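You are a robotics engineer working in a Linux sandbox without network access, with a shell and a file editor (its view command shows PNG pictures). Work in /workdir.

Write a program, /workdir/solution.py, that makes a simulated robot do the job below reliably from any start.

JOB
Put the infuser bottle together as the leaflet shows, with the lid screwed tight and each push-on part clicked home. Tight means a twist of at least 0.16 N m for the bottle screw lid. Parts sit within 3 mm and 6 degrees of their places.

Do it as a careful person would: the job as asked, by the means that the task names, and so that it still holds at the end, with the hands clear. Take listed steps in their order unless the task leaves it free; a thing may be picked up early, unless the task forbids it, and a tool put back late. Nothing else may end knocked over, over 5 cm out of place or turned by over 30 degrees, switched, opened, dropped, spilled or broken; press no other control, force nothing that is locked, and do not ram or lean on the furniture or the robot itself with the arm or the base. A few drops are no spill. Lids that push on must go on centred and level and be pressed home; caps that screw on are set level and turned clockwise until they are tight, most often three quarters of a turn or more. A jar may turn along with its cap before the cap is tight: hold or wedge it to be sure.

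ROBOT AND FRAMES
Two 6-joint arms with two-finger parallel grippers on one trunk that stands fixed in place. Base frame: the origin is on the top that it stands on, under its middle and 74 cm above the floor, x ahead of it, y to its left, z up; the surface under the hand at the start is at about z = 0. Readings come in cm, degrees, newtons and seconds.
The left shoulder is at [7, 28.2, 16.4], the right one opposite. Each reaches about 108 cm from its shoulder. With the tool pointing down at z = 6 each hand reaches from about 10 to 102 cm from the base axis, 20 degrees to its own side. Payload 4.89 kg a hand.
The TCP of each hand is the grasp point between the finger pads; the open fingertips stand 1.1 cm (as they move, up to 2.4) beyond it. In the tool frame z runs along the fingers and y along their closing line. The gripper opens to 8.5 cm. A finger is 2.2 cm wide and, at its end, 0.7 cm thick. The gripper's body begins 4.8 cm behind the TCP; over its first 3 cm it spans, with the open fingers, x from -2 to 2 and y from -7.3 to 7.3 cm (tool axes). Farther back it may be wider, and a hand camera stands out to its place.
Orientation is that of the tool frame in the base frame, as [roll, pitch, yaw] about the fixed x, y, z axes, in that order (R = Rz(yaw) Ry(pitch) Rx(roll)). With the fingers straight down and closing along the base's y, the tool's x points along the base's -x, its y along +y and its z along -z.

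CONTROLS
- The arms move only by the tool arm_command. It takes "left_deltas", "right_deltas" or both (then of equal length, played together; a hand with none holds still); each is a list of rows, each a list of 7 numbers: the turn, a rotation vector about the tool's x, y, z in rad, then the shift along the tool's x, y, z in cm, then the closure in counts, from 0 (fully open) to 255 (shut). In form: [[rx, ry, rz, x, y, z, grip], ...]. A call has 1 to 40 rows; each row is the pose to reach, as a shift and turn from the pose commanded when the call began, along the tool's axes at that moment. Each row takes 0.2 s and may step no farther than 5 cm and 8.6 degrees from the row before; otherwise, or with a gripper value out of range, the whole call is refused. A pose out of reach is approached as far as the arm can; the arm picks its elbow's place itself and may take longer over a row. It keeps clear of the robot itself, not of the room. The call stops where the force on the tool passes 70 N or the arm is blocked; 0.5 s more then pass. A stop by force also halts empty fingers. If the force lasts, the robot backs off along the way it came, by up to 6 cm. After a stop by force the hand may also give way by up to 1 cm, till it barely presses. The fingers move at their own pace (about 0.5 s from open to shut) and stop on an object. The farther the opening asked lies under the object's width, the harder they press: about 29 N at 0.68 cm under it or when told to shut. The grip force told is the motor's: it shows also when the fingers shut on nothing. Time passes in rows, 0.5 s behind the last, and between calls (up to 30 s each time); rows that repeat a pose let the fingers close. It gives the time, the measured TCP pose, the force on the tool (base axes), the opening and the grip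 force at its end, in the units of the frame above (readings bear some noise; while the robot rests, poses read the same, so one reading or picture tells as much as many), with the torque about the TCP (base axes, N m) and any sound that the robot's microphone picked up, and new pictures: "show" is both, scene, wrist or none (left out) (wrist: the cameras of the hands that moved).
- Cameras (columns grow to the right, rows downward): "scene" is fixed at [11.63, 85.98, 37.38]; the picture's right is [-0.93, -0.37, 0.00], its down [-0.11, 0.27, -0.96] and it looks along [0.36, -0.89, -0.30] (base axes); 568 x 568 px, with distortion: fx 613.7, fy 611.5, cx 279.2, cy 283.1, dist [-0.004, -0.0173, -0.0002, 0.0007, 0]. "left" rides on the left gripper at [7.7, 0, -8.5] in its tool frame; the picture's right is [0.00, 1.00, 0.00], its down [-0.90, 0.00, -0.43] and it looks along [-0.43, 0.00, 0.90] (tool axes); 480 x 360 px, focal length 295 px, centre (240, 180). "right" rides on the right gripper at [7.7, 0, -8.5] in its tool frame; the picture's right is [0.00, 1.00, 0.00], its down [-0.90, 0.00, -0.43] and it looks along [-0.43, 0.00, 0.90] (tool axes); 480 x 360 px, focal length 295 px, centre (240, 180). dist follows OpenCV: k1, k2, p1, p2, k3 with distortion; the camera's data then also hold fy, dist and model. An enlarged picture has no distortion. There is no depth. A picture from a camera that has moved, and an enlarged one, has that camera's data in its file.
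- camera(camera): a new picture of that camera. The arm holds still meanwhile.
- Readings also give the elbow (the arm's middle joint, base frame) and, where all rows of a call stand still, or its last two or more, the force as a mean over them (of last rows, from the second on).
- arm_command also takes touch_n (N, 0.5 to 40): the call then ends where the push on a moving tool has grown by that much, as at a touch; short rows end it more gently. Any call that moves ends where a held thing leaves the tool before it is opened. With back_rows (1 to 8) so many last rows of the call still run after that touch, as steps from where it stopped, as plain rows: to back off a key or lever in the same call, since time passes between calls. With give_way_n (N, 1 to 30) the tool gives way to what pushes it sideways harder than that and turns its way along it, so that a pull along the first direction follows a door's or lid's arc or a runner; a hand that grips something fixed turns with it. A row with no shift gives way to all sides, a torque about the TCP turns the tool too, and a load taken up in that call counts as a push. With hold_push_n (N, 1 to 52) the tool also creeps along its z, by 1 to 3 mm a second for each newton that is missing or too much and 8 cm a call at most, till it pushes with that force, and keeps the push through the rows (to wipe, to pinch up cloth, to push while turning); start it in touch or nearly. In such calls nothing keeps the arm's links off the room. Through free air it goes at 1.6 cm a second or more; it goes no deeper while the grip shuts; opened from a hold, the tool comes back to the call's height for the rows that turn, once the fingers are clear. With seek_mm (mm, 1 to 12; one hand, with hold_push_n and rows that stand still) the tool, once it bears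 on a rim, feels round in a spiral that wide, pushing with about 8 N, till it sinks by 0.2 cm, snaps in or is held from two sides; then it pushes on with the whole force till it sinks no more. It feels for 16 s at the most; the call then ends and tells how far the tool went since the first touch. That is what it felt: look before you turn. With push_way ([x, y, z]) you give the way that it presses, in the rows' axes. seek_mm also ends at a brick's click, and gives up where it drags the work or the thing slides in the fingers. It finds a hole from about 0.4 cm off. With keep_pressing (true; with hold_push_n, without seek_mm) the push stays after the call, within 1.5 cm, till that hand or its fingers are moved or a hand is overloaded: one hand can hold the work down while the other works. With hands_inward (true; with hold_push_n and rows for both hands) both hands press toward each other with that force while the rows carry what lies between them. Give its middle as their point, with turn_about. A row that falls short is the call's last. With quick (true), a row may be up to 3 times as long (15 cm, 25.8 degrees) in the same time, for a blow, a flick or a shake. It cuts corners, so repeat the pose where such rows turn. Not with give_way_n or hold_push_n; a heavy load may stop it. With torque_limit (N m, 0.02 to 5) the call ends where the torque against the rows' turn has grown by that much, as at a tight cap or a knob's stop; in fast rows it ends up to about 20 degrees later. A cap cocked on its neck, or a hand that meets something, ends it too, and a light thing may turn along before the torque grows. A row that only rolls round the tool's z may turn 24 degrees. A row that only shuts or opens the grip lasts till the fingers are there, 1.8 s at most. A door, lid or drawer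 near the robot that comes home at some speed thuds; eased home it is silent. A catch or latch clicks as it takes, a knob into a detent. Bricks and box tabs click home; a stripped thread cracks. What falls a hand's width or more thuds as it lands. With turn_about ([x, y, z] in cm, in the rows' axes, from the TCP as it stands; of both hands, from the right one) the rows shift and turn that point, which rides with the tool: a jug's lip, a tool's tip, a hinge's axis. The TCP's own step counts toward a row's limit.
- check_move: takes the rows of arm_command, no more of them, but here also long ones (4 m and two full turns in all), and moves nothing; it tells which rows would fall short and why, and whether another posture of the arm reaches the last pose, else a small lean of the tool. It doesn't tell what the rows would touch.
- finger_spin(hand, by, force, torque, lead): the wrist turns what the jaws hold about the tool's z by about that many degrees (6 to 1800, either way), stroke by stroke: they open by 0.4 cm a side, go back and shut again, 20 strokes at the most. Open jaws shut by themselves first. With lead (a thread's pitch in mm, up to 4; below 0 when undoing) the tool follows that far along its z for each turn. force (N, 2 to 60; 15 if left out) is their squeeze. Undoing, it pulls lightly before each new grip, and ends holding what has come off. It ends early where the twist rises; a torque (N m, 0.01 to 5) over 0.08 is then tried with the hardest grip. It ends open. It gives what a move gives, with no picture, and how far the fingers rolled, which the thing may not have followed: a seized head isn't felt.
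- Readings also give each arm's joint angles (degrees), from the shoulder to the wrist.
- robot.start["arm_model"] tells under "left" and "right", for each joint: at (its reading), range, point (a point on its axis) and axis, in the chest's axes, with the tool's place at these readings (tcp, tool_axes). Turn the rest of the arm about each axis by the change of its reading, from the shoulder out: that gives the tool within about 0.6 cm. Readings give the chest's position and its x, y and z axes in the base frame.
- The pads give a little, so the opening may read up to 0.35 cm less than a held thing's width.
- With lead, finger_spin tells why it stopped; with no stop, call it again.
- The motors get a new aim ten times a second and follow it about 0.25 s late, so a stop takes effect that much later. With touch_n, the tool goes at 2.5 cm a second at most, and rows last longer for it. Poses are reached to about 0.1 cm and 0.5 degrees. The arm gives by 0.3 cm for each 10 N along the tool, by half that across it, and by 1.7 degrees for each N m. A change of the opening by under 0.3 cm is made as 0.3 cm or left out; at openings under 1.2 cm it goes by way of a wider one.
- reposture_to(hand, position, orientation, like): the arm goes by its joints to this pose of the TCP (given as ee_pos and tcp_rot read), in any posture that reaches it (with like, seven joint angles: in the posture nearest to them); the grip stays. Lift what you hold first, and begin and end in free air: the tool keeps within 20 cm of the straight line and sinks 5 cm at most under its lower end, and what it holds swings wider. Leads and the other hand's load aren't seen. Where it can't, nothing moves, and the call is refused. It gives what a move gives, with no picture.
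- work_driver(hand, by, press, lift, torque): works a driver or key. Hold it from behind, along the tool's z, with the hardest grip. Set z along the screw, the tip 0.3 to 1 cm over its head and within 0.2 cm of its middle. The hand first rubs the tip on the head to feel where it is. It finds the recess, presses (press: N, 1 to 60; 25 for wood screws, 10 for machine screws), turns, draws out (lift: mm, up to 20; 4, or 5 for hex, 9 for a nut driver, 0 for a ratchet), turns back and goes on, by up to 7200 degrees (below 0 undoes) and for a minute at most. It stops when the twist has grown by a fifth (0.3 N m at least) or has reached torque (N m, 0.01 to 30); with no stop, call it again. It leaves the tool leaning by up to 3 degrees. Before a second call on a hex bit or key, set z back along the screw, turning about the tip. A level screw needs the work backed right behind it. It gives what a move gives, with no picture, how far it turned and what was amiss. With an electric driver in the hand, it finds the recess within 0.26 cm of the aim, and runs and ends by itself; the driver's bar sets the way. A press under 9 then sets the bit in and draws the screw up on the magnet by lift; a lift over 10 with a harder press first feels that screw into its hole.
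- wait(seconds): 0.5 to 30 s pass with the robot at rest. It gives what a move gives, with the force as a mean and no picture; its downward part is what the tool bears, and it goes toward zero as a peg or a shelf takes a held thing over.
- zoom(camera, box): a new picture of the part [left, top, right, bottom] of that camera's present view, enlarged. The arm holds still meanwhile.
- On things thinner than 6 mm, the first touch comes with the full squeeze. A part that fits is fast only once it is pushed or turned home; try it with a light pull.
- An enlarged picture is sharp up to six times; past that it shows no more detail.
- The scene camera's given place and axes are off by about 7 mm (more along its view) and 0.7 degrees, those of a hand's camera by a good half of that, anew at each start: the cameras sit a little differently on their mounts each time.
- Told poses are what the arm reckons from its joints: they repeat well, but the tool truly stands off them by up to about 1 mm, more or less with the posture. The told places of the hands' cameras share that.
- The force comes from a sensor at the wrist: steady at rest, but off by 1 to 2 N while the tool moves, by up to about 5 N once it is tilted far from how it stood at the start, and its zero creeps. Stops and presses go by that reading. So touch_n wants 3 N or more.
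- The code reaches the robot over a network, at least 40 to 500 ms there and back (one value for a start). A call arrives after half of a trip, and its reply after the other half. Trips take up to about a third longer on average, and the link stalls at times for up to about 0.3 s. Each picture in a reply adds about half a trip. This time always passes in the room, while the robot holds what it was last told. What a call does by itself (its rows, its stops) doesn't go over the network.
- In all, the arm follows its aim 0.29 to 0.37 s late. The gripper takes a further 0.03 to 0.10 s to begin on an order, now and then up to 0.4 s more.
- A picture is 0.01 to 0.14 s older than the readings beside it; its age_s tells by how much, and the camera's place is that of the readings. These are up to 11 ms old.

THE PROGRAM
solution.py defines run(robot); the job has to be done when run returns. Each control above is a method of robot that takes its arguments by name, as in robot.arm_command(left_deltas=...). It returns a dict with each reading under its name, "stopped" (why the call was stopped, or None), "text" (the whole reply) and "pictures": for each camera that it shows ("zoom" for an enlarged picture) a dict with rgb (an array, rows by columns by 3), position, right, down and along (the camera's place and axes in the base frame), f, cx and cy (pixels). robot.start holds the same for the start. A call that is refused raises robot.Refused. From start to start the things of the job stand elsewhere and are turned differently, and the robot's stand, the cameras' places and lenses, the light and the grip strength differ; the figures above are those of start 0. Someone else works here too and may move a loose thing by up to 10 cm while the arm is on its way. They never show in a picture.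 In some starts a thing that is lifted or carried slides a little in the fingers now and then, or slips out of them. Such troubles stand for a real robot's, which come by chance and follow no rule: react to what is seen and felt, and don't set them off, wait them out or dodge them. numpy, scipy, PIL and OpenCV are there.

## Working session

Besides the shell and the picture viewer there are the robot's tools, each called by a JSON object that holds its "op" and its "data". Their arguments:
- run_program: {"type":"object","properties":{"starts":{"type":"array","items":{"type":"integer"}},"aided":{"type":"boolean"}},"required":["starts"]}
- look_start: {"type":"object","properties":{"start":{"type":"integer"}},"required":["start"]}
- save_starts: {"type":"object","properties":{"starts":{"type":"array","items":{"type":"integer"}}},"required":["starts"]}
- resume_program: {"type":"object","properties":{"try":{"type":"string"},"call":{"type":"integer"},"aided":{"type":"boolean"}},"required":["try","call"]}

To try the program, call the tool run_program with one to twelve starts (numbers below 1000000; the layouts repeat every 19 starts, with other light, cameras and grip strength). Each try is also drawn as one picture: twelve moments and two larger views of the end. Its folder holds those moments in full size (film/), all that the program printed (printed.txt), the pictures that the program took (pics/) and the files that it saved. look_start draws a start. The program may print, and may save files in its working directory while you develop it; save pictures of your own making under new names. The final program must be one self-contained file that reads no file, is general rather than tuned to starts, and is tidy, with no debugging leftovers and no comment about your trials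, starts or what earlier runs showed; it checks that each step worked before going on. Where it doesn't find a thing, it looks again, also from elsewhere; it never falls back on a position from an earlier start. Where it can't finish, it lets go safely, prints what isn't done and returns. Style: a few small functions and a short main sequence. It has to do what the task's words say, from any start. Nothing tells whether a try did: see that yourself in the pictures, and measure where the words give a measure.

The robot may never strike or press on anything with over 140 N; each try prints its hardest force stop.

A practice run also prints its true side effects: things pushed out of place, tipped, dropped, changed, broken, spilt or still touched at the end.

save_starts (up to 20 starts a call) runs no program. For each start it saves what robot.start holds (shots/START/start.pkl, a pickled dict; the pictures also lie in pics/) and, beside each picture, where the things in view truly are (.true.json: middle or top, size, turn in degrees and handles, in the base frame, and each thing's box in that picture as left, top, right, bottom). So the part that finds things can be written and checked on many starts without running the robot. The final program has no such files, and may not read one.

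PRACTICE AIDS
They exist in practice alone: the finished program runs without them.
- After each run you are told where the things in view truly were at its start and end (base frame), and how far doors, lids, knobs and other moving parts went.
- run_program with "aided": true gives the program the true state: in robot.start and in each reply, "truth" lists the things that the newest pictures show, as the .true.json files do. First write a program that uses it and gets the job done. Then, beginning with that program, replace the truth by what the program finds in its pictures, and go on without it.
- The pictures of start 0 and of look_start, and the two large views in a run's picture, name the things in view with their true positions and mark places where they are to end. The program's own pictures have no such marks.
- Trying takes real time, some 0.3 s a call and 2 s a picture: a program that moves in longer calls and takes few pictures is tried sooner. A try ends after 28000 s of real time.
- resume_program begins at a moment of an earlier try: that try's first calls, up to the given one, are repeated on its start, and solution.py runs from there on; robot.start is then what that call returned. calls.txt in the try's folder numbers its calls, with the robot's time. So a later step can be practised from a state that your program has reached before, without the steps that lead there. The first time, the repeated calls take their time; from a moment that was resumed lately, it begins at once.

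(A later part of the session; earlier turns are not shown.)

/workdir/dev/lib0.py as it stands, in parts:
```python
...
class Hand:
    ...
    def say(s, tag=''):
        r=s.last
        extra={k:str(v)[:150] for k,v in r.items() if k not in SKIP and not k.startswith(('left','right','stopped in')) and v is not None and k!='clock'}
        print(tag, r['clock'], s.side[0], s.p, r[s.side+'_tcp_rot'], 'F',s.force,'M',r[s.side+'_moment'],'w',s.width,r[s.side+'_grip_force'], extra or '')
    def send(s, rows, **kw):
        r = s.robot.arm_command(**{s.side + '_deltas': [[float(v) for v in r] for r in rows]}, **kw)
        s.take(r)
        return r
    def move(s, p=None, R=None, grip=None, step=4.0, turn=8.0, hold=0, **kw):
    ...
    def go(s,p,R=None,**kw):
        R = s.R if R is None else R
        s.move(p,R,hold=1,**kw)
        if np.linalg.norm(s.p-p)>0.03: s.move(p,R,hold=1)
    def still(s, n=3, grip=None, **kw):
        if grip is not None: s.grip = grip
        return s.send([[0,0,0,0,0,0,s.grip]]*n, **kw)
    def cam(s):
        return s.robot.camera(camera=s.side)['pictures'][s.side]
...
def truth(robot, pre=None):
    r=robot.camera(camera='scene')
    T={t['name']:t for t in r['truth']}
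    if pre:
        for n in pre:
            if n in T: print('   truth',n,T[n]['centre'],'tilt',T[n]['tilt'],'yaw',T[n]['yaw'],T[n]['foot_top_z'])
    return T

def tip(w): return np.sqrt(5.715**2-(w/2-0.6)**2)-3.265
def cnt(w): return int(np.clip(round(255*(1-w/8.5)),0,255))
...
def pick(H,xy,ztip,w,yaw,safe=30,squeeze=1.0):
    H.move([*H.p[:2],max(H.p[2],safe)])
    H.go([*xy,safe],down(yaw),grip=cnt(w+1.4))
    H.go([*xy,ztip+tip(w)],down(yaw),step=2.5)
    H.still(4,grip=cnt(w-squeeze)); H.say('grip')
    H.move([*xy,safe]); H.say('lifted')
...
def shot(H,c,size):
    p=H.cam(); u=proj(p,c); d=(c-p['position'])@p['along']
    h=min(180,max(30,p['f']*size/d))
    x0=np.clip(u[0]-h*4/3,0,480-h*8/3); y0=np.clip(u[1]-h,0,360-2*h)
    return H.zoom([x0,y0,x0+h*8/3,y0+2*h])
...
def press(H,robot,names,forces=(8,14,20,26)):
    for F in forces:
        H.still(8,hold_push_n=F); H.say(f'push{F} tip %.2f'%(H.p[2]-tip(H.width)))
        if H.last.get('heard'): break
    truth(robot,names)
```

```bash
cd /workdir && head -24 runs/019_start10/printed.txt | cut -c1-260; sed -n 255,300p runs/019_start10/calls.txt | tr '\n' ';'
```

```text
touch tip 17.06 332.5 r [28.89 -6.24 19.35] [180.0, 0.0, -179.6] F [-1.1  0.   0.8] M [0.01, -0.17, 0.0] w 3.87 0.0 {'stopped': "stopped in row 21 (right hand): the force on the tool changed by as much as was asked; the commanded pose now lies on the row's lin
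push8 tip 17.03 335.0 r [28.89 -6.19 19.32] [180.0, 0.2, -179.6] F [-1.  -0.7  7.5] M [-0.02, -0.14, 0.0] w 3.87 0.6 
push16 tip 17.01 337.3 r [28.97 -6.2  19.29] [179.9, 0.3, -179.6] F [-1.6 -0.5 17. ] M [-0.05, -0.09, 0.0] w 3.99 2.9 
push26 tip 16.98 339.6 r [29.01 -6.16 19.24] [179.8, 0.4, -179.6] F [-2.  -1.4 26.4] M [-0.02, -0.05, 0.01] w 4.11 6.2 
   truth seal ring [29.1, -6.1, 16.8] tilt 0 yaw -90.0 [16.6, 17.1]
STOP stopped in row 3 (right hand): the held thing left the tool; the commanded pose is now the measured one
   truth seal ring [29.0, -6.2, 16.9] tilt 0 yaw -90.0 [16.6, 17.1]
   truth bottle screw lid [38.4, -1.1, 3.3] tilt 0 yaw 70.0 [0.9, 5.6]
grip 352.4 r [38.21 -1.89 24.4 ] [-179.1, 0.1, 40.2] F [-1.  -0.3 -0.1] M [0.06, -0.13, 0.0] w 4.56 0.0 
lifted 354.1 r [38.43 -1.19 27.98] [-178.7, -0.3, 40.7] F [-0.9 -0.4 -0.3] M [0.07, -0.13, -0.02] w 4.56 0.1 
   truth bottle screw lid [38.4, -1.1, 3.3] tilt 0 yaw 70.0 [0.9, 5.6]
   truth infuser basket [29.0, -6.2, 12.7] tilt 0 yaw -99.0 [7.8, 17.5]
a 356.3 l [28.99  7.58 21.61] [-179.0, 79.6, 91.0] F [1.  0.5 1.8] M [0.22, 0.06, -0.13] w 8.52 0.0 
[-7.2, -25.8, 0.0, 151.8, 91.7, 12.6, -124.8]
a 359.2 l [29.    7.27 21.61] [103.0, 33.9, 7.8] F [0.3 0.7 2.6] M [0.35, 0.03, -0.02] w 8.52 0.1 
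[-6.3, -25.8, 0.0, 153.1, 98.9, 12.3, -174.4]
b 363.0 l [29.03  5.48 20.12] [100.9, 15.0, 3.5] F [1.4 0.6 2.4] M [0.32, 0.06, -0.18] w 8.52 0.1 
[-1.7, -13.7, 0.0, 158.7, 139.3, 10.6, -170.7]
hold 366.2 l [29.03  5.48 20.12] [100.9, 15.0, 3.5] F [1.2 1.  2.5] M [0.32, 0.05, -0.15] w 4.23 0.0 
   truth bottle body [29.0, -6.1, 8.8] tilt 0 yaw -90.0 [1.3, 16.3]
   truth infuser basket [29.0, -6.2, 12.7] tilt 0 yaw -99.0 [7.8, 17.5]
[39.0, -10.0, 0.0, 114.9, 104.7, 90.2, 39.2]
touch 382.0 r [28.96 -6.16 18.  ] [-179.8, 0.0, 179.7] F [-1.2  0.1  0. ] M [0.03, -0.17, 0.02] w 4.56 0.1 
   truth bottle screw lid [38.4, -1.1, 3.3] tilt 0 yaw 70.0 [0.9, 5.6]
255 325.2 s camera;256 325.3 s zoom;257 325.4 s camera;258 326.6 s arm_command;259 327.7 s arm_command;260 332.5 s arm_command;261 332.6 s camera;262 332.7 s zoom;263 335.0 s arm_command;264 337.3 s arm_command;265 339.6 s arm_command;266 339.7 s camera;267 340.9 s arm_command;268 341.0 s camera;269 341.1 s zoom;270 341.2 s camera;271 342.6 s arm_command;272 343.5 s arm_command;273 347.8 s arm_command;274 348.7 s arm_command;275 349.8 s arm_command;276 350.7 s arm_command;277 352.4 s arm_command;278 354.1 s arm_command;279 354.2 s camera;280 356.3 s arm_command;281 358.4 s arm_command;282 359.2 s arm_command;283 360.1 s arm_command;284 361.0 s arm_command;285 362.1 s arm_command;286 363.0 s arm_command;287 364.5 s arm_command;288 366.2 s arm_command;289 366.3 s camera;290 371.7 s arm_command;291 372.8 s arm_command;292 374.1 s arm_command;293 375.2 s arm_command;294 375.3 s camera;295 382.0 s arm_command;296 382.1 s camera;297 382.2 s camera;298 383.9 s arm_command;299 386.6 s arm_command;300 388.5 s arm_command;
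```

```bash
cd /workdir
cat > dev/kin.py <<'EOF'
import numpy as np
from scipy.spatial.transform import Rotation as Rot
def down(yaw=0.0, lean=0.0, roll=0.0):
    return Rot.from_euler('ZYZ', [yaw, 180 - lean, roll], degrees=True).as_matrix()
class Chain:
    def __init__(s, start, side):
        m=start['arm_model'][side]; k=[0,1,3,4,5,6]
        A=np.array(start['chest axes']).T; o=np.array(start['chest position'])
        s.at=np.array(m['at'])[k]; s.range=np.array(m['range'])[k]
        s.point=np.array(m['point'])[k]@A.T+o; s.axis=np.array(m['axis'])[k]@A.T
        s.axis/=np.linalg.norm(s.axis,axis=1)[:,None]
        s.tcp=A@m['tcp']+o; s.R=A@np.array(m['tool_axes']).T
    def fk(s,q):
        R,t=np.eye(3),np.zeros(3); P=[];W=[]
        for p,a,d in zip(s.point,s.axis,np.radians(q-s.at)):
            P.append(R@p+t); W.append(R@a)
            Q=Rot.from_rotvec(a*d).as_matrix()
            t=t+R@(p-Q@p); R=R@Q
        return R@s.tcp+t,R@s.R,np.array(P),np.array(W)
    def ik(s,p,R,q,n=30):
        q=np.array(q,float)
        for _ in range(n):
            t,T,P,W=s.fk(q)
            e=np.r_[(p-t)/30,Rot.from_matrix(R@T.T).as_rotvec()]
            if np.abs(e).max()<1e-3: return q
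            J=np.r_[np.cross(W,t-P).T/30,W.T]
            d=np.linalg.solve(J.T@J+1e-4*np.eye(6),J.T@e)
            q+=np.degrees(d)*min(1,0.4/np.abs(d).max())
        return None
EOF
python - <<'EOF'
import sys,pickle; sys.path.insert(0,'dev')
from kin import *
np.set_printoptions(precision=1,suppress=True,linewidth=200)
s=pickle.load(open('shots/10/start.pkl','rb'))
print(s['arm_model']['right'])
C=Chain(s,'left'); 
p,R,P,W=C.fk(np.array([-7.2,-25.8,151.8,91.7,12.6,-124.8])); print(p,Rot.from_matrix(R).as_euler('xyz',degrees=True)); print(P)
for side,sg in (('left',1),('right',-1)):
  C=Chain(s,side)
  for B in ([23.5,4],[33.5,-11],[23.5,-11],[33.5,4]):
    for az in (-30,-60,-90,-120,-140):
      for lean in (78,):
       for roll in (0,):
        q=C.at.copy(); G=np.array([*B,11.2])
        for k in np.linspace(0,1,12):
            if q is not None:
                Rh=down(sg*az,lean*k); q=C.ik(G+[0,0,15*(1-k)],Rh,q)
        if q is None: print(side,B,az,None); continue
        print(side,B,sg*az,q,'w1,w2,w3',C.fk(q)[2][3:].ravel())
EOF
```

```text
{'at': [-11.65, 9.34, 0.0, 81.86, 91.23, 90.01, -11.68], 'range': [[-170.0, 170.0], [-95.0, 112.0], [0.0, 0.0], [2.0, 164.0], [-66.0, 273.0], [-170.0, 170.0], [-175.0, 175.0]], 'point': [[6.0, -42.0, 0.0], [8.79, -28.48, 0.0], [8.79, -28.48, 0.0], [12.9, -42.71, 41.94], [51.28, -50.62, 41.11], [53.85, -38.18, 41.11], [63.64, -40.21, 31.12]], 'axis': [[0.0, 0.0, 1.0], [0.202, 0.9794, 0.0], [0.0, 0.0, 0.0], [0.202, 0.9794, 0.0], [-0.202, -0.9794, 0.0], [-0.9794, 0.202, -0.0003], [0.0003, -0.0002, -1.0]], 'slides': [False, False, False, False, False, False, False], 'tcp': [63.65, -40.21, 16.91], 'tool_axes': [[-1.0, -0.0006, -0.0003], [-0.0006, 1.0, -0.0002], [0.0003, -0.0002, -1.0]]}
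[29.   7.6 21.6] [-179.2   79.6   90.9]
[[  6.   42.   16.4]
 [  7.7  28.3  16.4]
 [-12.3  39.   54.7]
 [ 19.2  43.   31.6]
 [ 20.8  30.4  31.6]
 [ 29.   21.6  24.2]]
left [23.5, 4] -30 [ 66.   49.9 148.5 273.7 125.1   8.6] w1,w2,w3 [13.6 23.3  6.6  2.  18.2  6.6 11.5 11.  14.2]
left [23.5, 4] -60 [ 25.3  67.3 160.6 303.4  56.2  -8.2] w1,w2,w3 [14.8 37.1  6.6  9.4 25.6  6.6 16.6 16.  14.2]
left [23.5, 4] -90 [  3.   44.2 168.4 226.4  12.4 -75.9] w1,w2,w3 [14.5 40.9 13.9 13.8 28.2 13.9 23.5 17.9 14.2]
left [23.5, 4] -120 [   7.7    8.4  140.3   88.    25.1 -153.1] w1,w2,w3 [32.2 37.8 25.  30.5 25.2 25.  30.4 16.  14.2]
left [23.5, 4] -140 [  14.1   17.8  125.    72.7   37.6 -164. ] w1,w2,w3 [41.4 32.4 25.6 38.3 20.  25.6 34.1 12.9 14.2]
left [33.5, -11] -30 [ 61.6  47.2 124.1 247.3 120.9   7.3] w1,w2,w3 [23.   9.   6.5 11.8  3.   6.5 21.5 -4.  14.2]
left [33.5, -11] -60 [ 42.5  46.5 132.8 256.7  72.9  -3.8] w1,w2,w3 [28.6 20.3  6.5 20.1 11.   6.5 26.6  1.  14.2]
left [33.5, -11] -90 [ 27.4  45.5 129.5 240.2  29.7 -21.8] w1,w2,w3 [35.6 25.9  7.2 29.8 14.6  7.2 33.5  2.9 14.2]
left [33.5, -11] -120 [  24.3   27.8  121.   123.9   13.2 -115.5] w1,w2,w3 [42.3 24.8 20.5 37.1 13.3 20.5 40.4  1.  14.2]
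left [33.5, -11] -140 [  26.6   34.4   97.9   70.4   26.2 -154.4] w1,w2,w3 [53.1 17.7 25.1 47.4  6.3 25.1 44.1 -2.1 14.2]
left [23.5, -11] -30 [ 75.2  46.8 125.6 245.6 134.   11.8] w1,w2,w3 [14.5  6.9  6.7  2.3  3.6  6.7 11.5 -4.  14.2]
left [23.5, -11] -60 [ 56.2  46.7 137.5 262.2  86.2  -0.8] w1,w2,w3 [21.1 18.3  6.5 10.5 11.2  6.5 16.6  1.  14.2]
left [23.5, -11] -90 [ 36.1  45.9 137.7 253.9  37.8 -15.9] w1,w2,w3 [28.2 24.9  6.8 20.8 14.7  6.8 23.5  2.9 14.2]
left [23.5, -11] -120 [ 30.1  28.7 134.6 163.8  12.  -89.5] w1,w2,w3 [33.1 25.5 16.1 26.7 14.5 16.1 30.4  1.  14.2]
left [23.5, -11] -140 [  31.7   26.8  112.8   83.6   21.7 -147.9] w1,w2,w3 [43.5 18.  24.5 36.9  7.2 24.5 34.1 -2.1 14.2]
left [33.5, 4] -30 [ 45.4  49.2 146.8 273.5 105.    3.3] w1,w2,w3 [20.5 26.3  6.5 11.5 17.4  6.5 21.5 10.9 14.2]
left [33.5, 4] -60 [ 13.4  53.8 153.5 280.   44.7 -12.4] w1,w2,w3 [21.7 37.5  6.7 18.8 25.2  6.7 26.6 16.  14.2]
left [33.5, 4] -90 [  1.9  28.3 154.7 192.1  12.2 -80.8] w1,w2,w3 [24.1 40.7 14.7 23.6 28.  14.7 33.5 17.9 14.2]
left [33.5, 4] -120 [   5.9   18.1  125.8   81.4   26.8 -155.1] w1,w2,w3 [42.1 37.6 25.1 40.8 25.  25.1 40.4 16.  14.2]
left [33.5, 4] -140 [  11.3   26.9  110.    65.7   40.2 -165.4] w1,w2,w3 [51.  32.3 25.7 48.5 19.8 25.7 44.1 12.9 14.2]
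right [23.5, 4] 30 [ 72.   46.3 136.5 256.9 130.9  10.6] w1,w2,w3 [ 14.2 -14.4   6.6   2.1 -10.4   6.6  11.5  -3.   14.2]
right [23.5, 4] 60 [ 46.6  50.1 148.2 276.   76.9  -2.8] w1,w2,w3 [ 19.4 -26.8   6.5  10.2 -18.    6.5  16.6  -8.   14.2]
right [23.5, 4] 90 [ 23.7  47.8 148.8 258.7  26.4 -25.4] w1,w2,w3 [ 24.3 -33.2   7.4  19.2 -21.6   7.4  23.5  -9.9  14.1]
right [23.5, 4] 120 [  20.8   15.3  138.5  116.9   15.1 -127.9] w1,w2,w3 [ 32.4 -31.2  22.2  27.9 -19.3  22.2  30.5  -8.   14.1]
right [23.5, 4] 140 [  24.3   22.3  118.8   77.2   28.2 -156.7] w1,w2,w3 [ 42.9 -24.6  25.2  37.6 -13.   25.2  34.2  -4.9  14.2]
right [33.5, -11] 30 [ 28.8  59.6 157.  294.6  88.9  -0.2] w1,w2,w3 [ 17.3 -35.    6.4  11.2 -23.8   6.5  21.5 -18.   14.1]
right [33.5, -11] 60 [-11.5  72.2 164.6 293.   21.9 -31.9] w1,w2,w3 [ 13.7 -42.8   7.9  16.2 -30.4   7.9  26.6 -23.   14.1]
right [33.5, -11] 90 [ -13.2    1.8  152.5  107.1   17.8 -138.6] w1,w2,w3 [ 24.  -45.5  23.6  26.9 -33.1  23.6  33.5 -24.9  14.2]
right [33.5, -11] 120 [  -4.3   16.1  127.7   74.5   36.1 -163. ] w1,w2,w3 [ 40.9 -43.9  25.6  41.8 -31.2  25.6  40.5 -23.   14.1]
right [33.5, -11] 140 [   3.    24.4  113.9   64.5   48.2 -169. ] w1,w2,w3 [ 49.5 -39.   25.8  48.9 -26.4  25.8  44.2 -19.9  14.1]
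right [23.5, -11] 30 [ 55.2  63.  158.8 298.7 114.6   5.6] w1,w2,w3 [ 12.1 -32.    6.5   1.7 -24.7   6.5  11.5 -18.   14.1]
right [23.5, -11] -60 None
right [23.5, -11] 90 [ -22.3  -21.   163.7   81.9   25.2 -153.1] w1,w2,w3 [ 14.2 -44.6  24.9  19.  -32.8  24.9  23.5 -24.9  14.1]
right [23.5, -11] 120 [  -5.8    5.1  142.6   77.6   37.5 -163.9] w1,w2,w3 [ 30.7 -43.8  25.6  32.  -31.2  25.6  30.5 -23.   14.1]
right [23.5, -11] 140 [   3.8   14.6  129.4   70.4   47.4 -168.7] w1,w2,w3 [ 39.7 -39.1  25.8  38.8 -26.4  25.8  34.2 -19.9  14.1]
right [33.5, 4] 30 [ 55.8  46.5 134.9 258.1 115.2   5.8] w1,w2,w3 [ 22.2 -16.9   6.5  11.7  -9.7   6.5  21.5  -3.   14.2]
right [33.5, 4] 60 [ 31.8  47.6 142.7 266.7  62.5  -6.3] w1,w2,w3 [ 26.4 -28.5   6.5  19.7 -17.7   6.5  26.6  -8.   14.2]
right [33.5, 4] 90 [ 16.8  43.4 140.  237.2  20.5 -34.5] w1,w2,w3 [ 31.5 -33.5   8.2  27.8 -21.4   8.2  33.5  -9.9  14.2]
right [33.5, 4] 120 [  16.3   21.9  123.3   97.    18.1 -139.6] w1,w2,w3 [ 42.5 -30.6  23.7  38.9 -18.4  23.7  40.4  -8.   14.2]
right [33.5, 4] 140 [  19.9   30.6  104.1   67.6   32.2 -160.3] w1,w2,w3 [ 52.3 -24.5  25.4  48.  -12.5  25.4  44.2  -4.9  14.1]
```

```bash
cd /workdir && cat dev/lib0.py > solution.py && cat >> solution.py <<'EOF'
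def run(robot):
    L, R = Hand(robot,'left'), Hand(robot,'right')
    R.move([29,-6.2,28]); R.move([38.4,-1.1,28],down(95),grip=cnt(7))
    pick(R,np.array([38.4,-1.1]),3.2,5.52,185,safe=28)
    T=truth(robot,['bottle screw lid','infuser basket'])
    if R.width<5.3: return
    B=np.array([29.0,-6.17]); C=np.array([*B,17.5])
    R.go([*B,28],down(205)); R.go([*B,24]); print(R.joints); shot(L,C,5)
    R.move([*B,18],step=0.2,touch_n=3); R.say('touch'); shot(L,C,5); truth(robot,['bottle screw lid'])
    R.still(5,hold_push_n=12); R.say('push')
    for k in range(11):
        R.send([[0,0,np.radians(6*i),0,0,0,R.grip] for i in range(1,6)],hold_push_n=12,torque_limit=0.2); R.say(f'turn{k}')
        if k%3==2: truth(robot,['bottle screw lid','bottle body'])
        if R.last['stopped']: break
    shot(L,C,5)
    truth(robot,['bottle screw lid','bottle body','carry loop'])
EOF
```

```text
(no output)
```

{"op": "resume_program", "data": {"try": "runs/019_start10", "call": 270, "aided": true}}

```text
start 10: the program ran to its end; ended at 389 s after 37 calls; force stops 0; side effects: bt lid is still touched; picture: runs/020_start10/film.png
truly, at the start (base frame, cm): grip sleeve middle [32.0, 10.9, 3.4], turned -156.0 degrees; carry loop middle [24.0, 22.2, 2.0], turned -90.0 degrees; infuser basket middle [31.8, 26.9, 5.8], turned -99.0 degrees; ice stick middle [44.7, -0.6, 4.8], turned 112.0 degrees; seal ring middle [24.0, -18.0, 2.0], turned -90.0 degrees; bottle body middle [41.0, 15.0, 8.4], turned -90.0 degrees; ice stick stopper middle [38.6, -33.2, 1.9], turned -101.0 degrees; strainer middle [32.5, -18.0, 2.6], turned -90.0 degrees; bottle screw lid middle [38.4, -1.1, 3.3], turned 70.0 degrees; drinking spout middle [18.8, -21.6, 2.3],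 turned 60.0 degrees; spout cap middle [31.5, -26.7, 2.1], turned 47.0 degrees; bottle leaflet middle [59.8, -6.0, 13.3], turned -90.0 degrees; purple stock tumbler middle [63.0, -52.5, 4.5], turned 90.0 degrees; red stock tumbler middle [62.5, -61.0, 4.5], turned 90.0 degrees; bottle work board middle [32.5, -6.0, 1.1], turned -90.0 degrees; yellow stock tumbler middle [63.5, 40.5, 4.5], turned 90.0 degrees
truly, at the end (base frame, cm): grip sleeve middle [29.1, -6.1, 5.8], turned -168.0 degrees; carry loop middle [29.0, -7.6, 14.4], turned -95.0 degrees; infuser basket middle [29.1, -6.1, 12.7], turned -105.0 degrees; ice stick middle [29.1, -6.1, 12.1], turned 64.0 degrees; bottle body middle [29.1, -6.1, 8.8], turned -96.0 degrees; ice stick stopper middle [38.7, -33.2, 1.9], turned -101.0 degrees; strainer middle [29.0, -6.1, 17.9], turned -96.0 degrees; bottle screw lid middle [29.1, -6.1, 17.6], turned 120.0 degrees; drinking spout middle [18.8, -21.6, 2.3], turned 60.0 degrees; spout cap middle [31.5, -26.7, 2.1], turned 47.0 degrees; bottle boot middle [29.1, -6.1, 2.1], turned -96.0 degrees; bottle work board middle [32.5, -6.0, 1.1], turned -90.0 degrees; bottle leaflet middle [59.8, -6.0, 13.3], turned -90.0 degrees
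1 26.8 
   truth bottle screw lid [38.5, -1.1, 26.0] tilt 0 yaw 70.0 [23.6, 28.4]
   truth infuser basket [29.0, -6.2, 12.7] tilt 0 yaw -99.0 [7.8, 17.5]
[39.0, -10.0, 0.0, 114.8, 104.8, 90.1, -166.0]
touch 367.3 r [29.   -6.16 19.95] [179.9, 0.0, 25.0] F [-1.  -0.1  0.9] M [-0.02, -0.1, 0.01] w 5.61 26.7 {'stopped': "stopped in row 22 (right hand): the force on the tool changed by as much as was asked; the commanded pose now lies on the row's line, as far along as "}
   truth bottle screw lid [29.0, -6.1, 18.0] tilt 0 yaw 90.0 [15.6, 20.3]
push 369.4 r [29.06 -6.14 19.91] [-180.0, -0.1, 25.0] F [-2.1 -1.2 12.8] M [0.02, -0.11, 0.0] w 5.61 27.0 
turn0 371.0 r [29.03 -6.15 19.88] [180.0, -0.4, -4.9] F [-1.5 -1.4 12.3] M [0.0, -0.13, 0.03] w 5.61 27.0 
turn1 372.7 r [29.06 -6.12 19.86] [180.0, -0.2, -34.9] F [-2.  -0.9 12.5] M [-0.11, -0.19, 0.03] w 5.61 26.9 
turn2 374.4 r [29.03 -6.14 19.83] [-179.8, -0.2, -64.9] F [-1.4  0.  10.2] M [-0.14, -0.18, 0.03] w 5.61 26.9 
   truth bottle screw lid [29.0, -6.2, 17.9] tilt 0 yaw 0.0 [15.5, 20.2]
   truth bottle body [29.0, -6.1, 8.8] tilt 0 yaw -92.0 [1.3, 16.3]
turn3 376.3 r [29.02 -6.15 19.77] [-179.8, -0.1, -95.0] F [-1.3 -0.3  9.9] M [-0.03, -0.03, 0.03] w 5.61 27.1 
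turn4 378.0 r [29.07 -6.08 19.74] [-179.9, 0.2, -124.8] F [-1.8 -0.3 12.7] M [-0.04, -0.06, 0.03] w 5.61 27.2 
turn5 379.7 r [29.1  -6.12 19.71] [-180.0, 0.1, -155.0] F [-1.1 -0.1 10.3] M [-0.19, -0.18, 0.04] w 5.61 27.1 
   truth bottle screw lid [29.1, -6.1, 17.8] tilt 0 yaw -90.0 [15.4, 20.1]
   truth bottle body [29.1, -6.1, 8.8] tilt 0 yaw -93.0 [1.3, 16.3]
turn6 381.5 r [29.   -6.14 19.7 ] [180.0, 0.4, 175.2] F [-1.2 -0.7 10.1] M [-0.09, -0.14, 0.03] w 5.61 26.7 
turn7 383.2 r [29.08 -6.14 19.65] [-180.0, 0.2, 145.1] F [-2.2 -0.7 12.7] M [-0.12, -0.03, 0.04] w 5.61 26.7 
turn8 384.9 r [29.08 -6.14 19.62] [-180.0, 0.1, 115.2] F [-1.9 -0.5 13. ] M [-0.16, 0.04, 0.03] w 5.61 26.5 
   truth bottle screw lid [29.1, -6.1, 17.7] tilt 0 yaw -180.0 [15.3, 20.0]
   truth bottle body [29.1, -6.1, 8.8] tilt 0 yaw -95.0 [1.3, 16.3]
turn9 386.8 r [29.08 -6.17 19.59] [-180.0, -0.1, 85.1] F [-2.3  0.  12.8] M [0.0, -0.06, 0.03] w 5.61 27.3 
turn10 388.4 r [29.04 -6.14 19.56] [179.9, -0.5, 55.1] F [-1.2 -0.7 11.7] M [0.04, -0.06, 0.05] w 5.61 26.9 
   truth bottle screw lid [29.1, -6.1, 17.6] tilt 0 yaw 120.0 [15.2, 19.9]
   truth bottle body [29.1, -6.1, 8.8] tilt 0 yaw -96.0 [1.3, 16.3]
   truth carry loop [29.0, -7.6, 14.4] tilt 0 yaw -95.0 [14.0, 14.8]
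```

```bash
cd /workdir && cat runs/020_start10/printed.txt | cut -c1-200 | head -14
```

```text
grip 356.2 r [38.37 -1.03  5.23] [-179.9, -0.2, 5.4] F [-0.8  0.   0. ] M [0.01, -0.1, 0.0] w 5.61 27.1 
lifted 358.1 r [38.51 -1.11 27.99] [-179.8, 0.0, 5.2] F [-0.9 -0.1 -0.3] M [0.02, -0.14, -0.01] w 5.61 26.8 
   truth bottle screw lid [38.5, -1.1, 26.0] tilt 0 yaw 70.0 [23.6, 28.4]
   truth infuser basket [29.0, -6.2, 12.7] tilt 0 yaw -99.0 [7.8, 17.5]
[39.0, -10.0, 0.0, 114.8, 104.8, 90.1, -166.0]
touch 367.3 r [29.   -6.16 19.95] [179.9, 0.0, 25.0] F [-1.  -0.1  0.9] M [-0.02, -0.1, 0.01] w 5.61 26.7 {'stopped': "stopped in row 22 (right hand): the force on the tool changed by as much as was a
   truth bottle screw lid [29.0, -6.1, 18.0] tilt 0 yaw 90.0 [15.6, 20.3]
push 369.4 r [29.06 -6.14 19.91] [-180.0, -0.1, 25.0] F [-2.1 -1.2 12.8] M [0.02, -0.11, 0.0] w 5.61 27.0 
turn0 371.0 r [29.03 -6.15 19.88] [180.0, -0.4, -4.9] F [-1.5 -1.4 12.3] M [0.0, -0.13, 0.03] w 5.61 27.0 
turn1 372.7 r [29.06 -6.12 19.86] [180.0, -0.2, -34.9] F [-2.  -0.9 12.5] M [-0.11, -0.19, 0.03] w 5.61 26.9 
turn2 374.4 r [29.03 -6.14 19.83] [-179.8, -0.2, -64.9] F [-1.4  0.  10.2] M [-0.14, -0.18, 0.03] w 5.61 26.9 
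   truth bottle screw lid [29.0, -6.2, 17.9] tilt 0 yaw 0.0 [15.5, 20.2]
   truth bottle body [29.0, -6.1, 8.8] tilt 0 yaw -92.0 [1.3, 16.3]
turn3 376.3 r [29.02 -6.15 19.77] [-179.8, -0.1, -95.0] F [-1.3 -0.3  9.9] M [-0.03, -0.03, 0.03] w 5.61 27.1 
```

```bash
cd /workdir && tail -2 runs/020_start10/calls.txt; cat dev/lib0.py > solution.py && cat >> solution.py <<'EOF'
def run(robot):
    L, R = Hand(robot,'left'), Hand(robot,'right')
    B=R.p[:2].copy(); C=np.array([*B,17.5])
    R.still(3,grip=cnt(6.6)); R.move(R.p+[0,0,0.4]); z=R.p[2]
    for i in range(3):
        R.send([[0,0,-np.radians(22*i),0,0,0,R.grip] for i in range(1,6)])
    R.go([*B,z],down(205)); R.still(4,grip=cnt(4.5)); R.say('grip')
    R.still(5,hold_push_n=15); R.say('push')
    for k in range(11):
        R.send([[0,0,np.radians(3*i),0,0,0,R.grip] for i in range(1,11)],hold_push_n=15,torque_limit=0.2); R.say(f'turn{k}')
        if abs(R.last['right_moment'][2])>0.08: truth(robot,['bottle body'])
        if R.last['stopped']: break
    print(R.last['text'][-700:])
    R.still(3); R.say('rest')
    shot(L,C,5)
    truth(robot,['bottle screw lid','bottle body','carry loop'])
EOF
```

```text
306 388.7 s zoom
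307 388.8 s camera
```

{"op": "resume_program", "data": {"try": "runs/020_start10", "call": 307, "aided": true}}

```text
start 10: the program ran to its end; ended at 433 s after 23 calls; force stops 0; side effects: bt lid is still touched; picture: runs/021_start10/film.png
truly, at the start (base frame, cm): grip sleeve middle [32.0, 10.9, 3.4], turned -156.0 degrees; carry loop middle [24.0, 22.2, 2.0], turned -90.0 degrees; infuser basket middle [31.8, 26.9, 5.8], turned -99.0 degrees; ice stick middle [44.7, -0.6, 4.8], turned 112.0 degrees; seal ring middle [24.0, -18.0, 2.0], turned -90.0 degrees; bottle body middle [41.0, 15.0, 8.4], turned -90.0 degrees; ice stick stopper middle [38.6, -33.2, 1.9], turned -101.0 degrees; strainer middle [32.5, -18.0, 2.6], turned -90.0 degrees; bottle screw lid middle [38.4, -1.1, 3.3], turned 70.0 degrees; drinking spout middle [18.8, -21.6, 2.3], turned 60.0 degrees; spout cap middle [31.5, -26.7, 2.1], turned 47.0 degrees; bottle leaflet middle [59.8, -6.0, 13.3], turned -90.0 degrees; purple stock tumbler middle [63.0, -52.5, 4.5], turned 90.0 degrees; red stock tumbler middle [62.5, -61.0, 4.5], turned 90.0 degrees; bottle work board middle [32.5, -6.0, 1.1], turned -90.0 degrees; yellow stock tumbler middle [63.5, 40.5, 4.5], turned 90.0 degrees
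truly, at the end (base frame, cm): grip sleeve middle [29.2, -6.0, 5.8], turned -178.0 degrees; carry loop middle [28.8, -7.4, 14.4], turned -105.0 degrees; infuser basket middle [29.1, -6.0, 12.6], turned -116.0 degrees; ice stick middle [29.1, -6.0, 12.0], turned 54.0 degrees; bottle body middle [29.2, -6.0, 8.8], turned -106.0 degrees; ice stick stopper middle [38.7, -33.2, 1.9], turned -101.0 degrees; strainer middle [29.1, -6.0, 17.9], turned -106.0 degrees; bottle screw lid middle [29.1, -6.0, 17.2], turned 145.0 degrees; drinking spout middle [18.8, -21.6, 2.3], turned 60.0 degrees; spout cap middle [31.5, -26.7, 2.1], turned 47.0 degrees; bottle boot middle [29.2, -6.0, 2.1], turned -106.0 degrees; bottle work board middle [32.5, -6.0, 1.1], turned -90.0 degrees; bottle leaflet middle [59.8, -6.0, 13.3], turned -90.0 degrees
grip 399.7 r [29.07 -6.09 19.54] [180.0, 0.2, 24.9] F [-0.8 -0.4 -0.1] M [0.02, -0.1, 0.0] w 5.61 27.7 
push 401.4 r [29.14 -6.06 19.53] [-179.9, -0.2, 24.9] F [-1.5 -0.9 14.7] M [-0.03, -0.02, 0.0] w 5.61 27.7 
turn0 404.1 r [29.16 -6.07 19.5 ] [-179.8, -0.4, -5.1] F [-1.1 -0.6 14. ] M [-0.06, -0.2, 0.04] w 5.61 27.8 
turn1 406.8 r [29.16 -6.05 19.43] [-179.8, -0.3, -34.9] F [-1.3 -0.1 14.4] M [-0.11, -0.25, 0.03] w 5.61 27.5 
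turn2 409.5 r [29.13 -6.05 19.4 ] [-179.7, 0.0, -64.8] F [-1.6 -0.2 14.1] M [-0.06, -0.05, 0.02] w 5.61 28.0 
turn3 412.3 r [29.12 -6.03 19.36] [-179.6, 0.3, -94.9] F [-1.4  0.3 13.9] M [-0.09, -0.07, 0.02] w 5.61 27.7 
turn4 415.0 r [29.17 -6.02 19.32] [-179.9, 0.3, -125.0] F [-0.2  0.4 14.2] M [0.06, -0.12, 0.03] w 5.61 28.1 
turn5 417.7 r [29.16 -6.04 19.29] [179.9, 0.5, -154.7] F [-0.6 -0.4 14.2] M [-0.05, -0.21, 0.03] w 5.61 27.9 
turn6 420.4 r [29.16 -6.04 19.26] [179.9, 0.5, 175.0] F [-0.4 -0.1 14.3] M [-0.07, -0.17, 0.04] w 5.61 27.7 
turn7 423.1 r [29.18 -6.03 19.23] [180.0, 0.2, 145.0] F [-0.8 -0.6 15.1] M [-0.06, -0.12, 0.04] w 5.61 28.4 
turn8 425.7 r [29.15 -6.05 19.2 ] [179.9, 0.1, 114.9] F [-1.6  0.2 15.1] M [-0.09, -0.06, 0.02] w 5.61 27.3 
turn9 428.4 r [29.13 -6.02 19.17] [179.9, -0.3, 85.2] F [-1.5  0.3 14.9] M [-0.1, 0.0, 0.02] w 5.61 28.1 
turn10 431.1 r [29.12 -5.99 19.14] [179.9, -0.4, 54.9] F [-1.4  0.5 13.9] M [0.17, -0.12, 0.05] w 5.61 27.9 
, 21.78]
left_tcp_rot: [-179.7, 44.8, 89.9]
left_wrist_force: [-0.3, 0.3, 1.0]
left_moment: [0.09, -0.02, 0.02]
left_width: 8.52
left_grip_force: 0.0
left_joint angles: [18.6, -19.4, 0.0, 140.9, 138.5, 48.0, -65.0]
left_elbow: [-7.59, 45.78, 56.52]
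right_ee_pos: [29.12, -5.99, 19.14]
right_tcp_rot: [179.9, -0.4, 54.9]
right_wrist_force: [-1.4, 0.5, 13.9]
right_moment: [0.17, -0.12, 0.05]
right_width: 5.61
right_grip_force: 27.9
right_joint angles: [39.0, -7.7, 0.0, 120.6, 113.4, 90.0, 164.1]
right_elbow: [1.21, -45.0, 58.51]
right joints allow a turn about the tool's z of: [10.0, -340.0]
chest position: [0.0, 0.01, 16.41]
chest axes: [[1.0, 0.0, 0.0001], [0.0, 1.0, 0.0], [-0.0001, 0.0, 1.0]]
rest 432.4 r [29.12 -6.   19.14] [179.9, -0.4, 54.8] F [-1.2  0.3 14.4] M [0.14, -0.07, 0.02] w 5.61 28.0 
   truth bottle screw lid [29.1, -6.0, 17.2] tilt 0 yaw 145.0 [14.9, 19.6]
   truth bottle body [29.2, -6.0, 8.8] tilt 0 yaw -106.0 [1.3, 16.3]
   truth carry loop [28.8, -7.4, 14.4] tilt 0 yaw -105.0 [14.0, 14.8]
```

```bash
cd /workdir && tail -1 runs/021_start10/calls.txt; cat dev/lib0.py > solution.py && cat >> solution.py <<'EOF'
def run(robot):
    L, R = Hand(robot,'left'), Hand(robot,'right')
    B=R.p[:2].copy(); C=np.array([*B,19.5])
    R.still(3,grip=cnt(6.6)); R.move(R.p+[0,0,0.3]); z=R.p[2]
    R.send([[0,0,-np.radians(22*i),0,0,0,R.grip] for i in range(1,9)])
    R.go([*B,z]); R.still(4,grip=cnt(4.5))
    R.still(5,hold_push_n=15); R.say('push')
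    for k in range(14):
        R.send([[0,0,np.radians(2*i),0,0,0,R.grip] for i in range(1,6)],hold_push_n=15); R.say(f'turn{k}')
        if abs(R.last['right_moment'][2])>0.08: truth(robot,['bottle body'])
        if abs(R.last['right_moment'][2])>0.25: break
    R.still(3); R.say('rest')
    R.still(3,grip=cnt(6.6)); R.move([*B,28]); 
    truth(robot,['bottle screw lid','bottle body','carry loop'])
    for name,xy,zt,w,zlow in (('drinking spout',[18.8,-21.6],2.3,1.45,21),('spout cap',[31.5,-26.7],1.9,2.3,22)):
        R.move(R=down(0)); pick(R,np.array(xy),zt,w,0,safe=28)
        T=truth(robot,[name,'bottle screw lid']); B=np.array(T['bottle screw lid']['centre'][:2])
        R.go([*B,26]); shot(L,C+[0,0,1],3)
        R.move([*B,zlow],step=0.2,touch_n=3); R.say('touch tip %.2f'%(R.p[2]-tip(R.width))); shot(L,C+[0,0,1],3)
        press(R,robot,[name],(5,9,14,20,25)); shot(L,C+[0,0,1],3)
        R.still(3,grip=cnt(w+1)); R.move([*B,28]); shot(L,C+[0,0,1],3); truth(robot,[name])
EOF
```

```text
330 432.8 s camera
```

{"op": "resume_program", "data": {"try": "runs/021_start10", "call": 330, "aided": true}}

```text
start 10: the program ran to its end; ended at 544 s after 89 calls; force stops 0; side effects: none; picture: runs/022_start10/film.png
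truly, at the start (base frame, cm): grip sleeve middle [32.0, 10.9, 3.4], turned -156.0 degrees; carry loop middle [24.0, 22.2, 2.0], turned -90.0 degrees; infuser basket middle [31.8, 26.9, 5.8], turned -99.0 degrees; ice stick middle [44.7, -0.6, 4.8], turned 112.0 degrees; seal ring middle [24.0, -18.0, 2.0], turned -90.0 degrees; bottle body middle [41.0, 15.0, 8.4], turned -90.0 degrees; ice stick stopper middle [38.6, -33.2, 1.9], turned -101.0 degrees; strainer middle [32.5, -18.0, 2.6], turned -90.0 degrees; bottle screw lid middle [38.4, -1.1, 3.3], turned 70.0 degrees; drinking spout middle [18.8, -21.6, 2.3], turned 60.0 degrees; spout cap middle [31.5, -26.7, 2.1], turned 47.0 degrees; bottle leaflet middle [59.8, -6.0, 13.3], turned -90.0 degrees; purple stock tumbler middle [63.0, -52.5, 4.5], turned 90.0 degrees; red stock tumbler middle [62.5, -61.0, 4.5], turned 90.0 degrees; bottle work board middle [32.5, -6.0, 1.1], turned -90.0 degrees; yellow stock tumbler middle [63.5, 40.5, 4.5], turned 90.0 degrees
truly, at the end (base frame, cm): grip sleeve middle [29.4, -5.9, 5.8], turned 126.0 degrees; carry loop middle [28.0, -6.4, 14.4], turned -162.0 degrees; infuser basket middle [29.3, -5.9, 12.7], turned -172.0 degrees; ice stick middle [29.3, -5.9, 12.1], turned -2.0 degrees; bottle body middle [29.4, -5.9, 8.8], turned -162.0 degrees; ice stick stopper middle [38.7, -33.2, 1.9], turned -101.0 degrees; bottle screw lid middle [29.4, -5.9, 17.2], turned 13.0 degrees; drinking spout middle [29.4, -5.9, 20.3], turned 65.0 degrees; spout cap middle [40.5, -29.4, 2.1], turned 53.0 degrees; bottle boot middle [29.4, -5.9, 2.1], turned -162.0 degrees; bottle work board middle [32.5, -6.0, 1.1], turned -90.0 degrees; bottle leaflet middle [59.8, -6.0, 13.3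], turned -90.0 degrees
[179.9, 0.0, 179.9] F [-0.7 -0.5 -0.1] M [0.09, -0.1, -0.02] w 1.41 22.3 
   truth drinking spout [18.7, -21.6, 25.5] tilt 0 yaw 60.0 [24.1, 26.9]
   truth bottle screw lid [29.3, -6.0, 17.2] tilt 0 yaw 13.0 [14.8, 19.5]
touch tip 20.47 494.2 r [29.34 -5.99 22.92] [179.9, 0.0, 179.9] F [-1.   0.   1.1] M [0.02, -0.12, 0.0] w 1.41 22.6 {'stopped': "stopped in row 19 (right hand): the force on the tool changed by as much as was asked; the commanded pose now lies on the row's line, as far along as "}
push5 tip 20.45 496.7 r [29.36 -5.97 22.9 ] [179.8, 0.0, 179.9] F [-1.  -0.4  4.8] M [0.04, -0.1, 0.01] w 1.41 22.1 
push9 tip 20.44 499.0 r [29.38 -6.   22.89] [179.8, 0.1, 179.9] F [-1.4  0.   7.3] M [0.0, -0.12, 0.01] w 1.41 22.1 
push14 tip 20.37 501.3 r [29.42 -5.91 22.82] [179.8, 0.2, 179.9] F [-1.4 -0.5 12.5] M [-0.02, -0.13, -0.01] w 1.35 21.4 
push20 tip 20.25 503.6 r [29.35 -5.91 22.7 ] [179.7, 0.3, 179.9] F [-1.8 -0.9 19.7] M [-0.01, -0.22, -0.01] w 1.35 20.9 {'heard': 'snap'}
   truth drinking spout [29.4, -5.9, 20.3] tilt 0 yaw 65.0 [18.9, 21.6]
   truth drinking spout [29.3, -6.0, 20.3] tilt 0 yaw 65.0 [18.9, 21.6]
grip 518.6 r [ 31.59 -26.68   4.24] [179.9, 0.2, 179.9] F [-1.   0.1  0.4] M [-0.01, -0.14, 0.02] w 1.29 0.1 
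lifted 520.5 r [ 31.51 -26.68  28.06] [179.9, 0.3, 179.9] F [-1.4  0.3 -0.2] M [-0.02, -0.19, -0.02] w 1.29 0.1 
   truth spout cap [40.5, -29.4, 2.1] tilt 0 yaw 53.0 [0.9, 3.2]
   truth bottle screw lid [29.3, -6.0, 17.2] tilt 0 yaw 13.0 [14.8, 19.5]
touch tip 21.52 527.3 r [29.32 -5.96 23.97] [179.9, 0.2, 179.9] F [-0.7 -0.2  1.4] M [0.03, -0.1, 0.01] w 1.29 0.1 {'stopped': "stopped in row 13 (right hand): the force on the tool changed by as much as was asked; the commanded pose now lies on the row's line, as far along as "}
push5 tip 21.49 529.9 r [29.33 -5.95 23.94] [179.8, 0.2, 179.9] F [-1.1 -0.1  4.6] M [0.01, -0.16, 0.01] w 1.29 0.4 
push9 tip 21.44 532.2 r [29.37 -6.   23.89] [179.8, 0.3, 179.9] F [-1.3  0.   8.6] M [0.03, -0.11, 0.0] w 1.32 0.6 
push14 tip 21.39 534.5 r [29.33 -5.92 23.84] [179.8, 0.4, 179.9] F [-1.1 -0.4 14.8] M [0.0, -0.1, 0.02] w 1.32 0.6 
push20 tip 21.38 536.8 r [29.38 -5.96 23.83] [179.7, 0.4, 179.9] F [-1.6 -0.7 19.5] M [0.07, -0.15, 0.01] w 1.35 1.5 
push25 tip 19.75 539.0 r [29.42 -5.94 22.2 ] [179.7, 0.4, 179.9] F [-1.5 -0.2 22.6] M [-0.06, -0.06, -0.01] w 1.35 2.1 
   truth spout cap [40.5, -29.4, 2.1] tilt 0 yaw 53.0 [0.9, 3.2]
   truth spout cap [40.5, -29.4, 2.1] tilt 0 yaw 53.0 [0.9, 3.2]
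```

```bash
cd /workdir && cat runs/022_start10/printed.txt | cut -c1-150 | head -24
```

```text
push 442.4 r [29.16 -5.9  18.88] [-179.8, 0.2, -129.2] F [-1.4 -1.6 14.7] M [-0.02, -0.1, 0.0] w 5.55 27.7 
turn0 444.1 r [29.19 -5.95 18.87] [179.9, 0.5, -139.1] F [-0.8 -1.1 14.1] M [-0.02, -0.22, 0.02] w 5.55 27.7 
turn1 445.8 r [29.19 -5.9  18.85] [180.0, 0.5, -149.1] F [-0.8 -1.3 14.1] M [-0.02, -0.2, 0.03] w 5.55 27.4 
turn2 447.5 r [29.2  -5.93 18.84] [179.8, 0.5, -158.9] F [-1.  -1.1 13.8] M [-0.07, -0.23, 0.01] w 5.55 27.6 
turn3 449.2 r [29.22 -5.95 18.84] [179.7, 0.4, -169.1] F [-1.2 -0.5 16.8] M [-0.14, -0.21, 0.03] w 5.55 28.0 
turn4 450.9 r [29.2  -5.94 18.83] [179.7, 0.5, -179.0] F [-1.7 -0.3 14.6] M [-0.07, -0.07, 0.02] w 5.55 27.4 
turn5 452.6 r [29.2  -5.95 18.82] [179.6, 0.3, 171.1] F [-1.1 -0.1 13.9] M [-0.1, -0.19, 0.08] w 5.55 28.0 
turn6 454.4 r [29.2  -5.92 18.8 ] [179.5, 0.3, 161.2] F [-1.4 -0.4 13.7] M [-0.07, -0.26, 0.13] w 5.55 27.6 
   truth bottle body [29.2, -5.9, 8.8] tilt 0 yaw -112.0 [1.3, 16.3]
turn7 456.2 r [29.2  -5.9  18.76] [179.6, 0.4, 151.2] F [-0.9 -0.1 14.5] M [-0.11, -0.17, 0.14] w 5.55 27.6 
   truth bottle body [29.2, -5.9, 8.8] tilt 0 yaw -116.0 [1.3, 16.3]
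turn8 458.1 r [29.19 -5.84 18.66] [179.4, 0.1, 141.2] F [-0.7  0.8 14. ] M [0.0, -0.13, 0.1] w 5.55 27.9 
   truth bottle body [29.2, -5.9, 8.8] tilt 0 yaw -119.0 [1.3, 16.3]
turn9 459.9 r [29.2  -5.83 18.59] [179.5, 0.1, 131.3] F [-0.6  0.2 14.1] M [0.12, -0.18, 0.16] w 5.52 26.2 
   truth bottle body [29.3, -5.9, 8.8] tilt 0 yaw -124.0 [1.3, 16.3]
turn10 461.7 r [29.26 -5.89 18.57] [179.5, -0.2, 121.4] F [-0.8  0.1 13.6] M [0.0, -0.28, 0.24] w 5.52 26.1 
   truth bottle body [29.3, -5.9, 8.8] tilt 0 yaw -134.0 [1.3, 16.3]
turn11 463.5 r [29.24 -5.85 18.56] [179.6, -0.1, 111.2] F [-1.6 -0.1 13.6] M [0.04, -0.32, 0.13] w 5.49 26.4 
   truth bottle body [29.3, -6.0, 8.8] tilt 0 yaw -144.0 [1.3, 16.3]
turn12 465.4 r [29.23 -5.91 18.53] [179.3, -0.3, 101.4] F [-0.4 -0.1 14. ] M [0.05, -0.29, 0.13] w 5.49 26.4 
   truth bottle body [29.3, -6.0, 8.8] tilt 0 yaw -153.0 [1.3, 16.3]
turn13 467.2 r [29.25 -5.92 18.52] [179.3, -0.3, 91.4] F [-0.5 -0.7 14.3] M [0.0, -0.25, 0.17] w 5.49 25.9 
   truth bottle body [29.3, -6.0, 8.8] tilt 0 yaw -162.0 [1.3, 16.3]
rest 468.6 r [29.26 -5.92 18.52] [179.3, -0.4, 90.9] F [-0.5 -0.1 14. ] M [-0.06, -0.21, -0.01] w 5.49 26.1 
```

```bash
cd /workdir
cat dev/lib0.py > solution.py && cat >> solution.py <<'EOF'
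def ori(yaw,lean,roll): return Rot.from_euler('ZYZ', [yaw, 180 - lean, roll], degrees=True).as_matrix()
def run(robot):
    L, R = Hand(robot,'left'), Hand(robot,'right')
    B=np.array([29.15,-6.0]); C=np.array([*B,19.5])
    R.still(3,grip=cnt(6.6)); R.move(R.p+[0,0,0.3]); z=R.p[2]
    R.send([[0,0,-np.radians(22*i),0,0,0,R.grip] for i in range(1,7)])
    G=np.array([*B,11.2]); Rh=ori(-132,78,-180)
    L.move(G-Rh[:,2]*12+[0,0,10],ori(-120,60,-70)); print(L.joints)
    L.move(G-Rh[:,2]*12+[0,0,5],ori(-132,78,-150)); print(L.joints)
    L.go(G-Rh[:,2]*10,Rh); print(L.joints); L.cam()
    L.go(G,Rh,step=2); L.say('b'); print(L.joints)
    if np.linalg.norm(L.p-G)>0.3: print(L.last['text']); return
    L.still(3,grip=cnt(5.7)); L.still(4,grip=cnt(4.2)); L.say('hold'); L.cam(); T=truth(robot,['bottle body'])
    R.go([*B,z]); R.still(4,grip=cnt(4.5))
    R.still(5,hold_push_n=5); R.say('push')
    for k in range(14):
        R.send([[0,0,np.radians(2*i),0,0,0,R.grip] for i in range(1,6)],hold_push_n=5); R.say(f'turn{k}')
        print('   left M',R.last['left_moment'])
        if abs(R.last['right_moment'][2])>0.08: truth(robot,['bottle body','bottle screw lid']); R.still(4); R.say('rest')
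        if abs(R.last['right_moment'][2])>0.3: break
    print(R.last['text'])
    R.still(3,grip=cnt(6.6)); R.move([*B,28]); L.cam()
    L.still(3,grip=0); L.move(G-Rh[:,2]*12,step=2)
    truth(robot,['bottle screw lid','bottle body','carry loop'])
EOF
```

```text
(no output)
```

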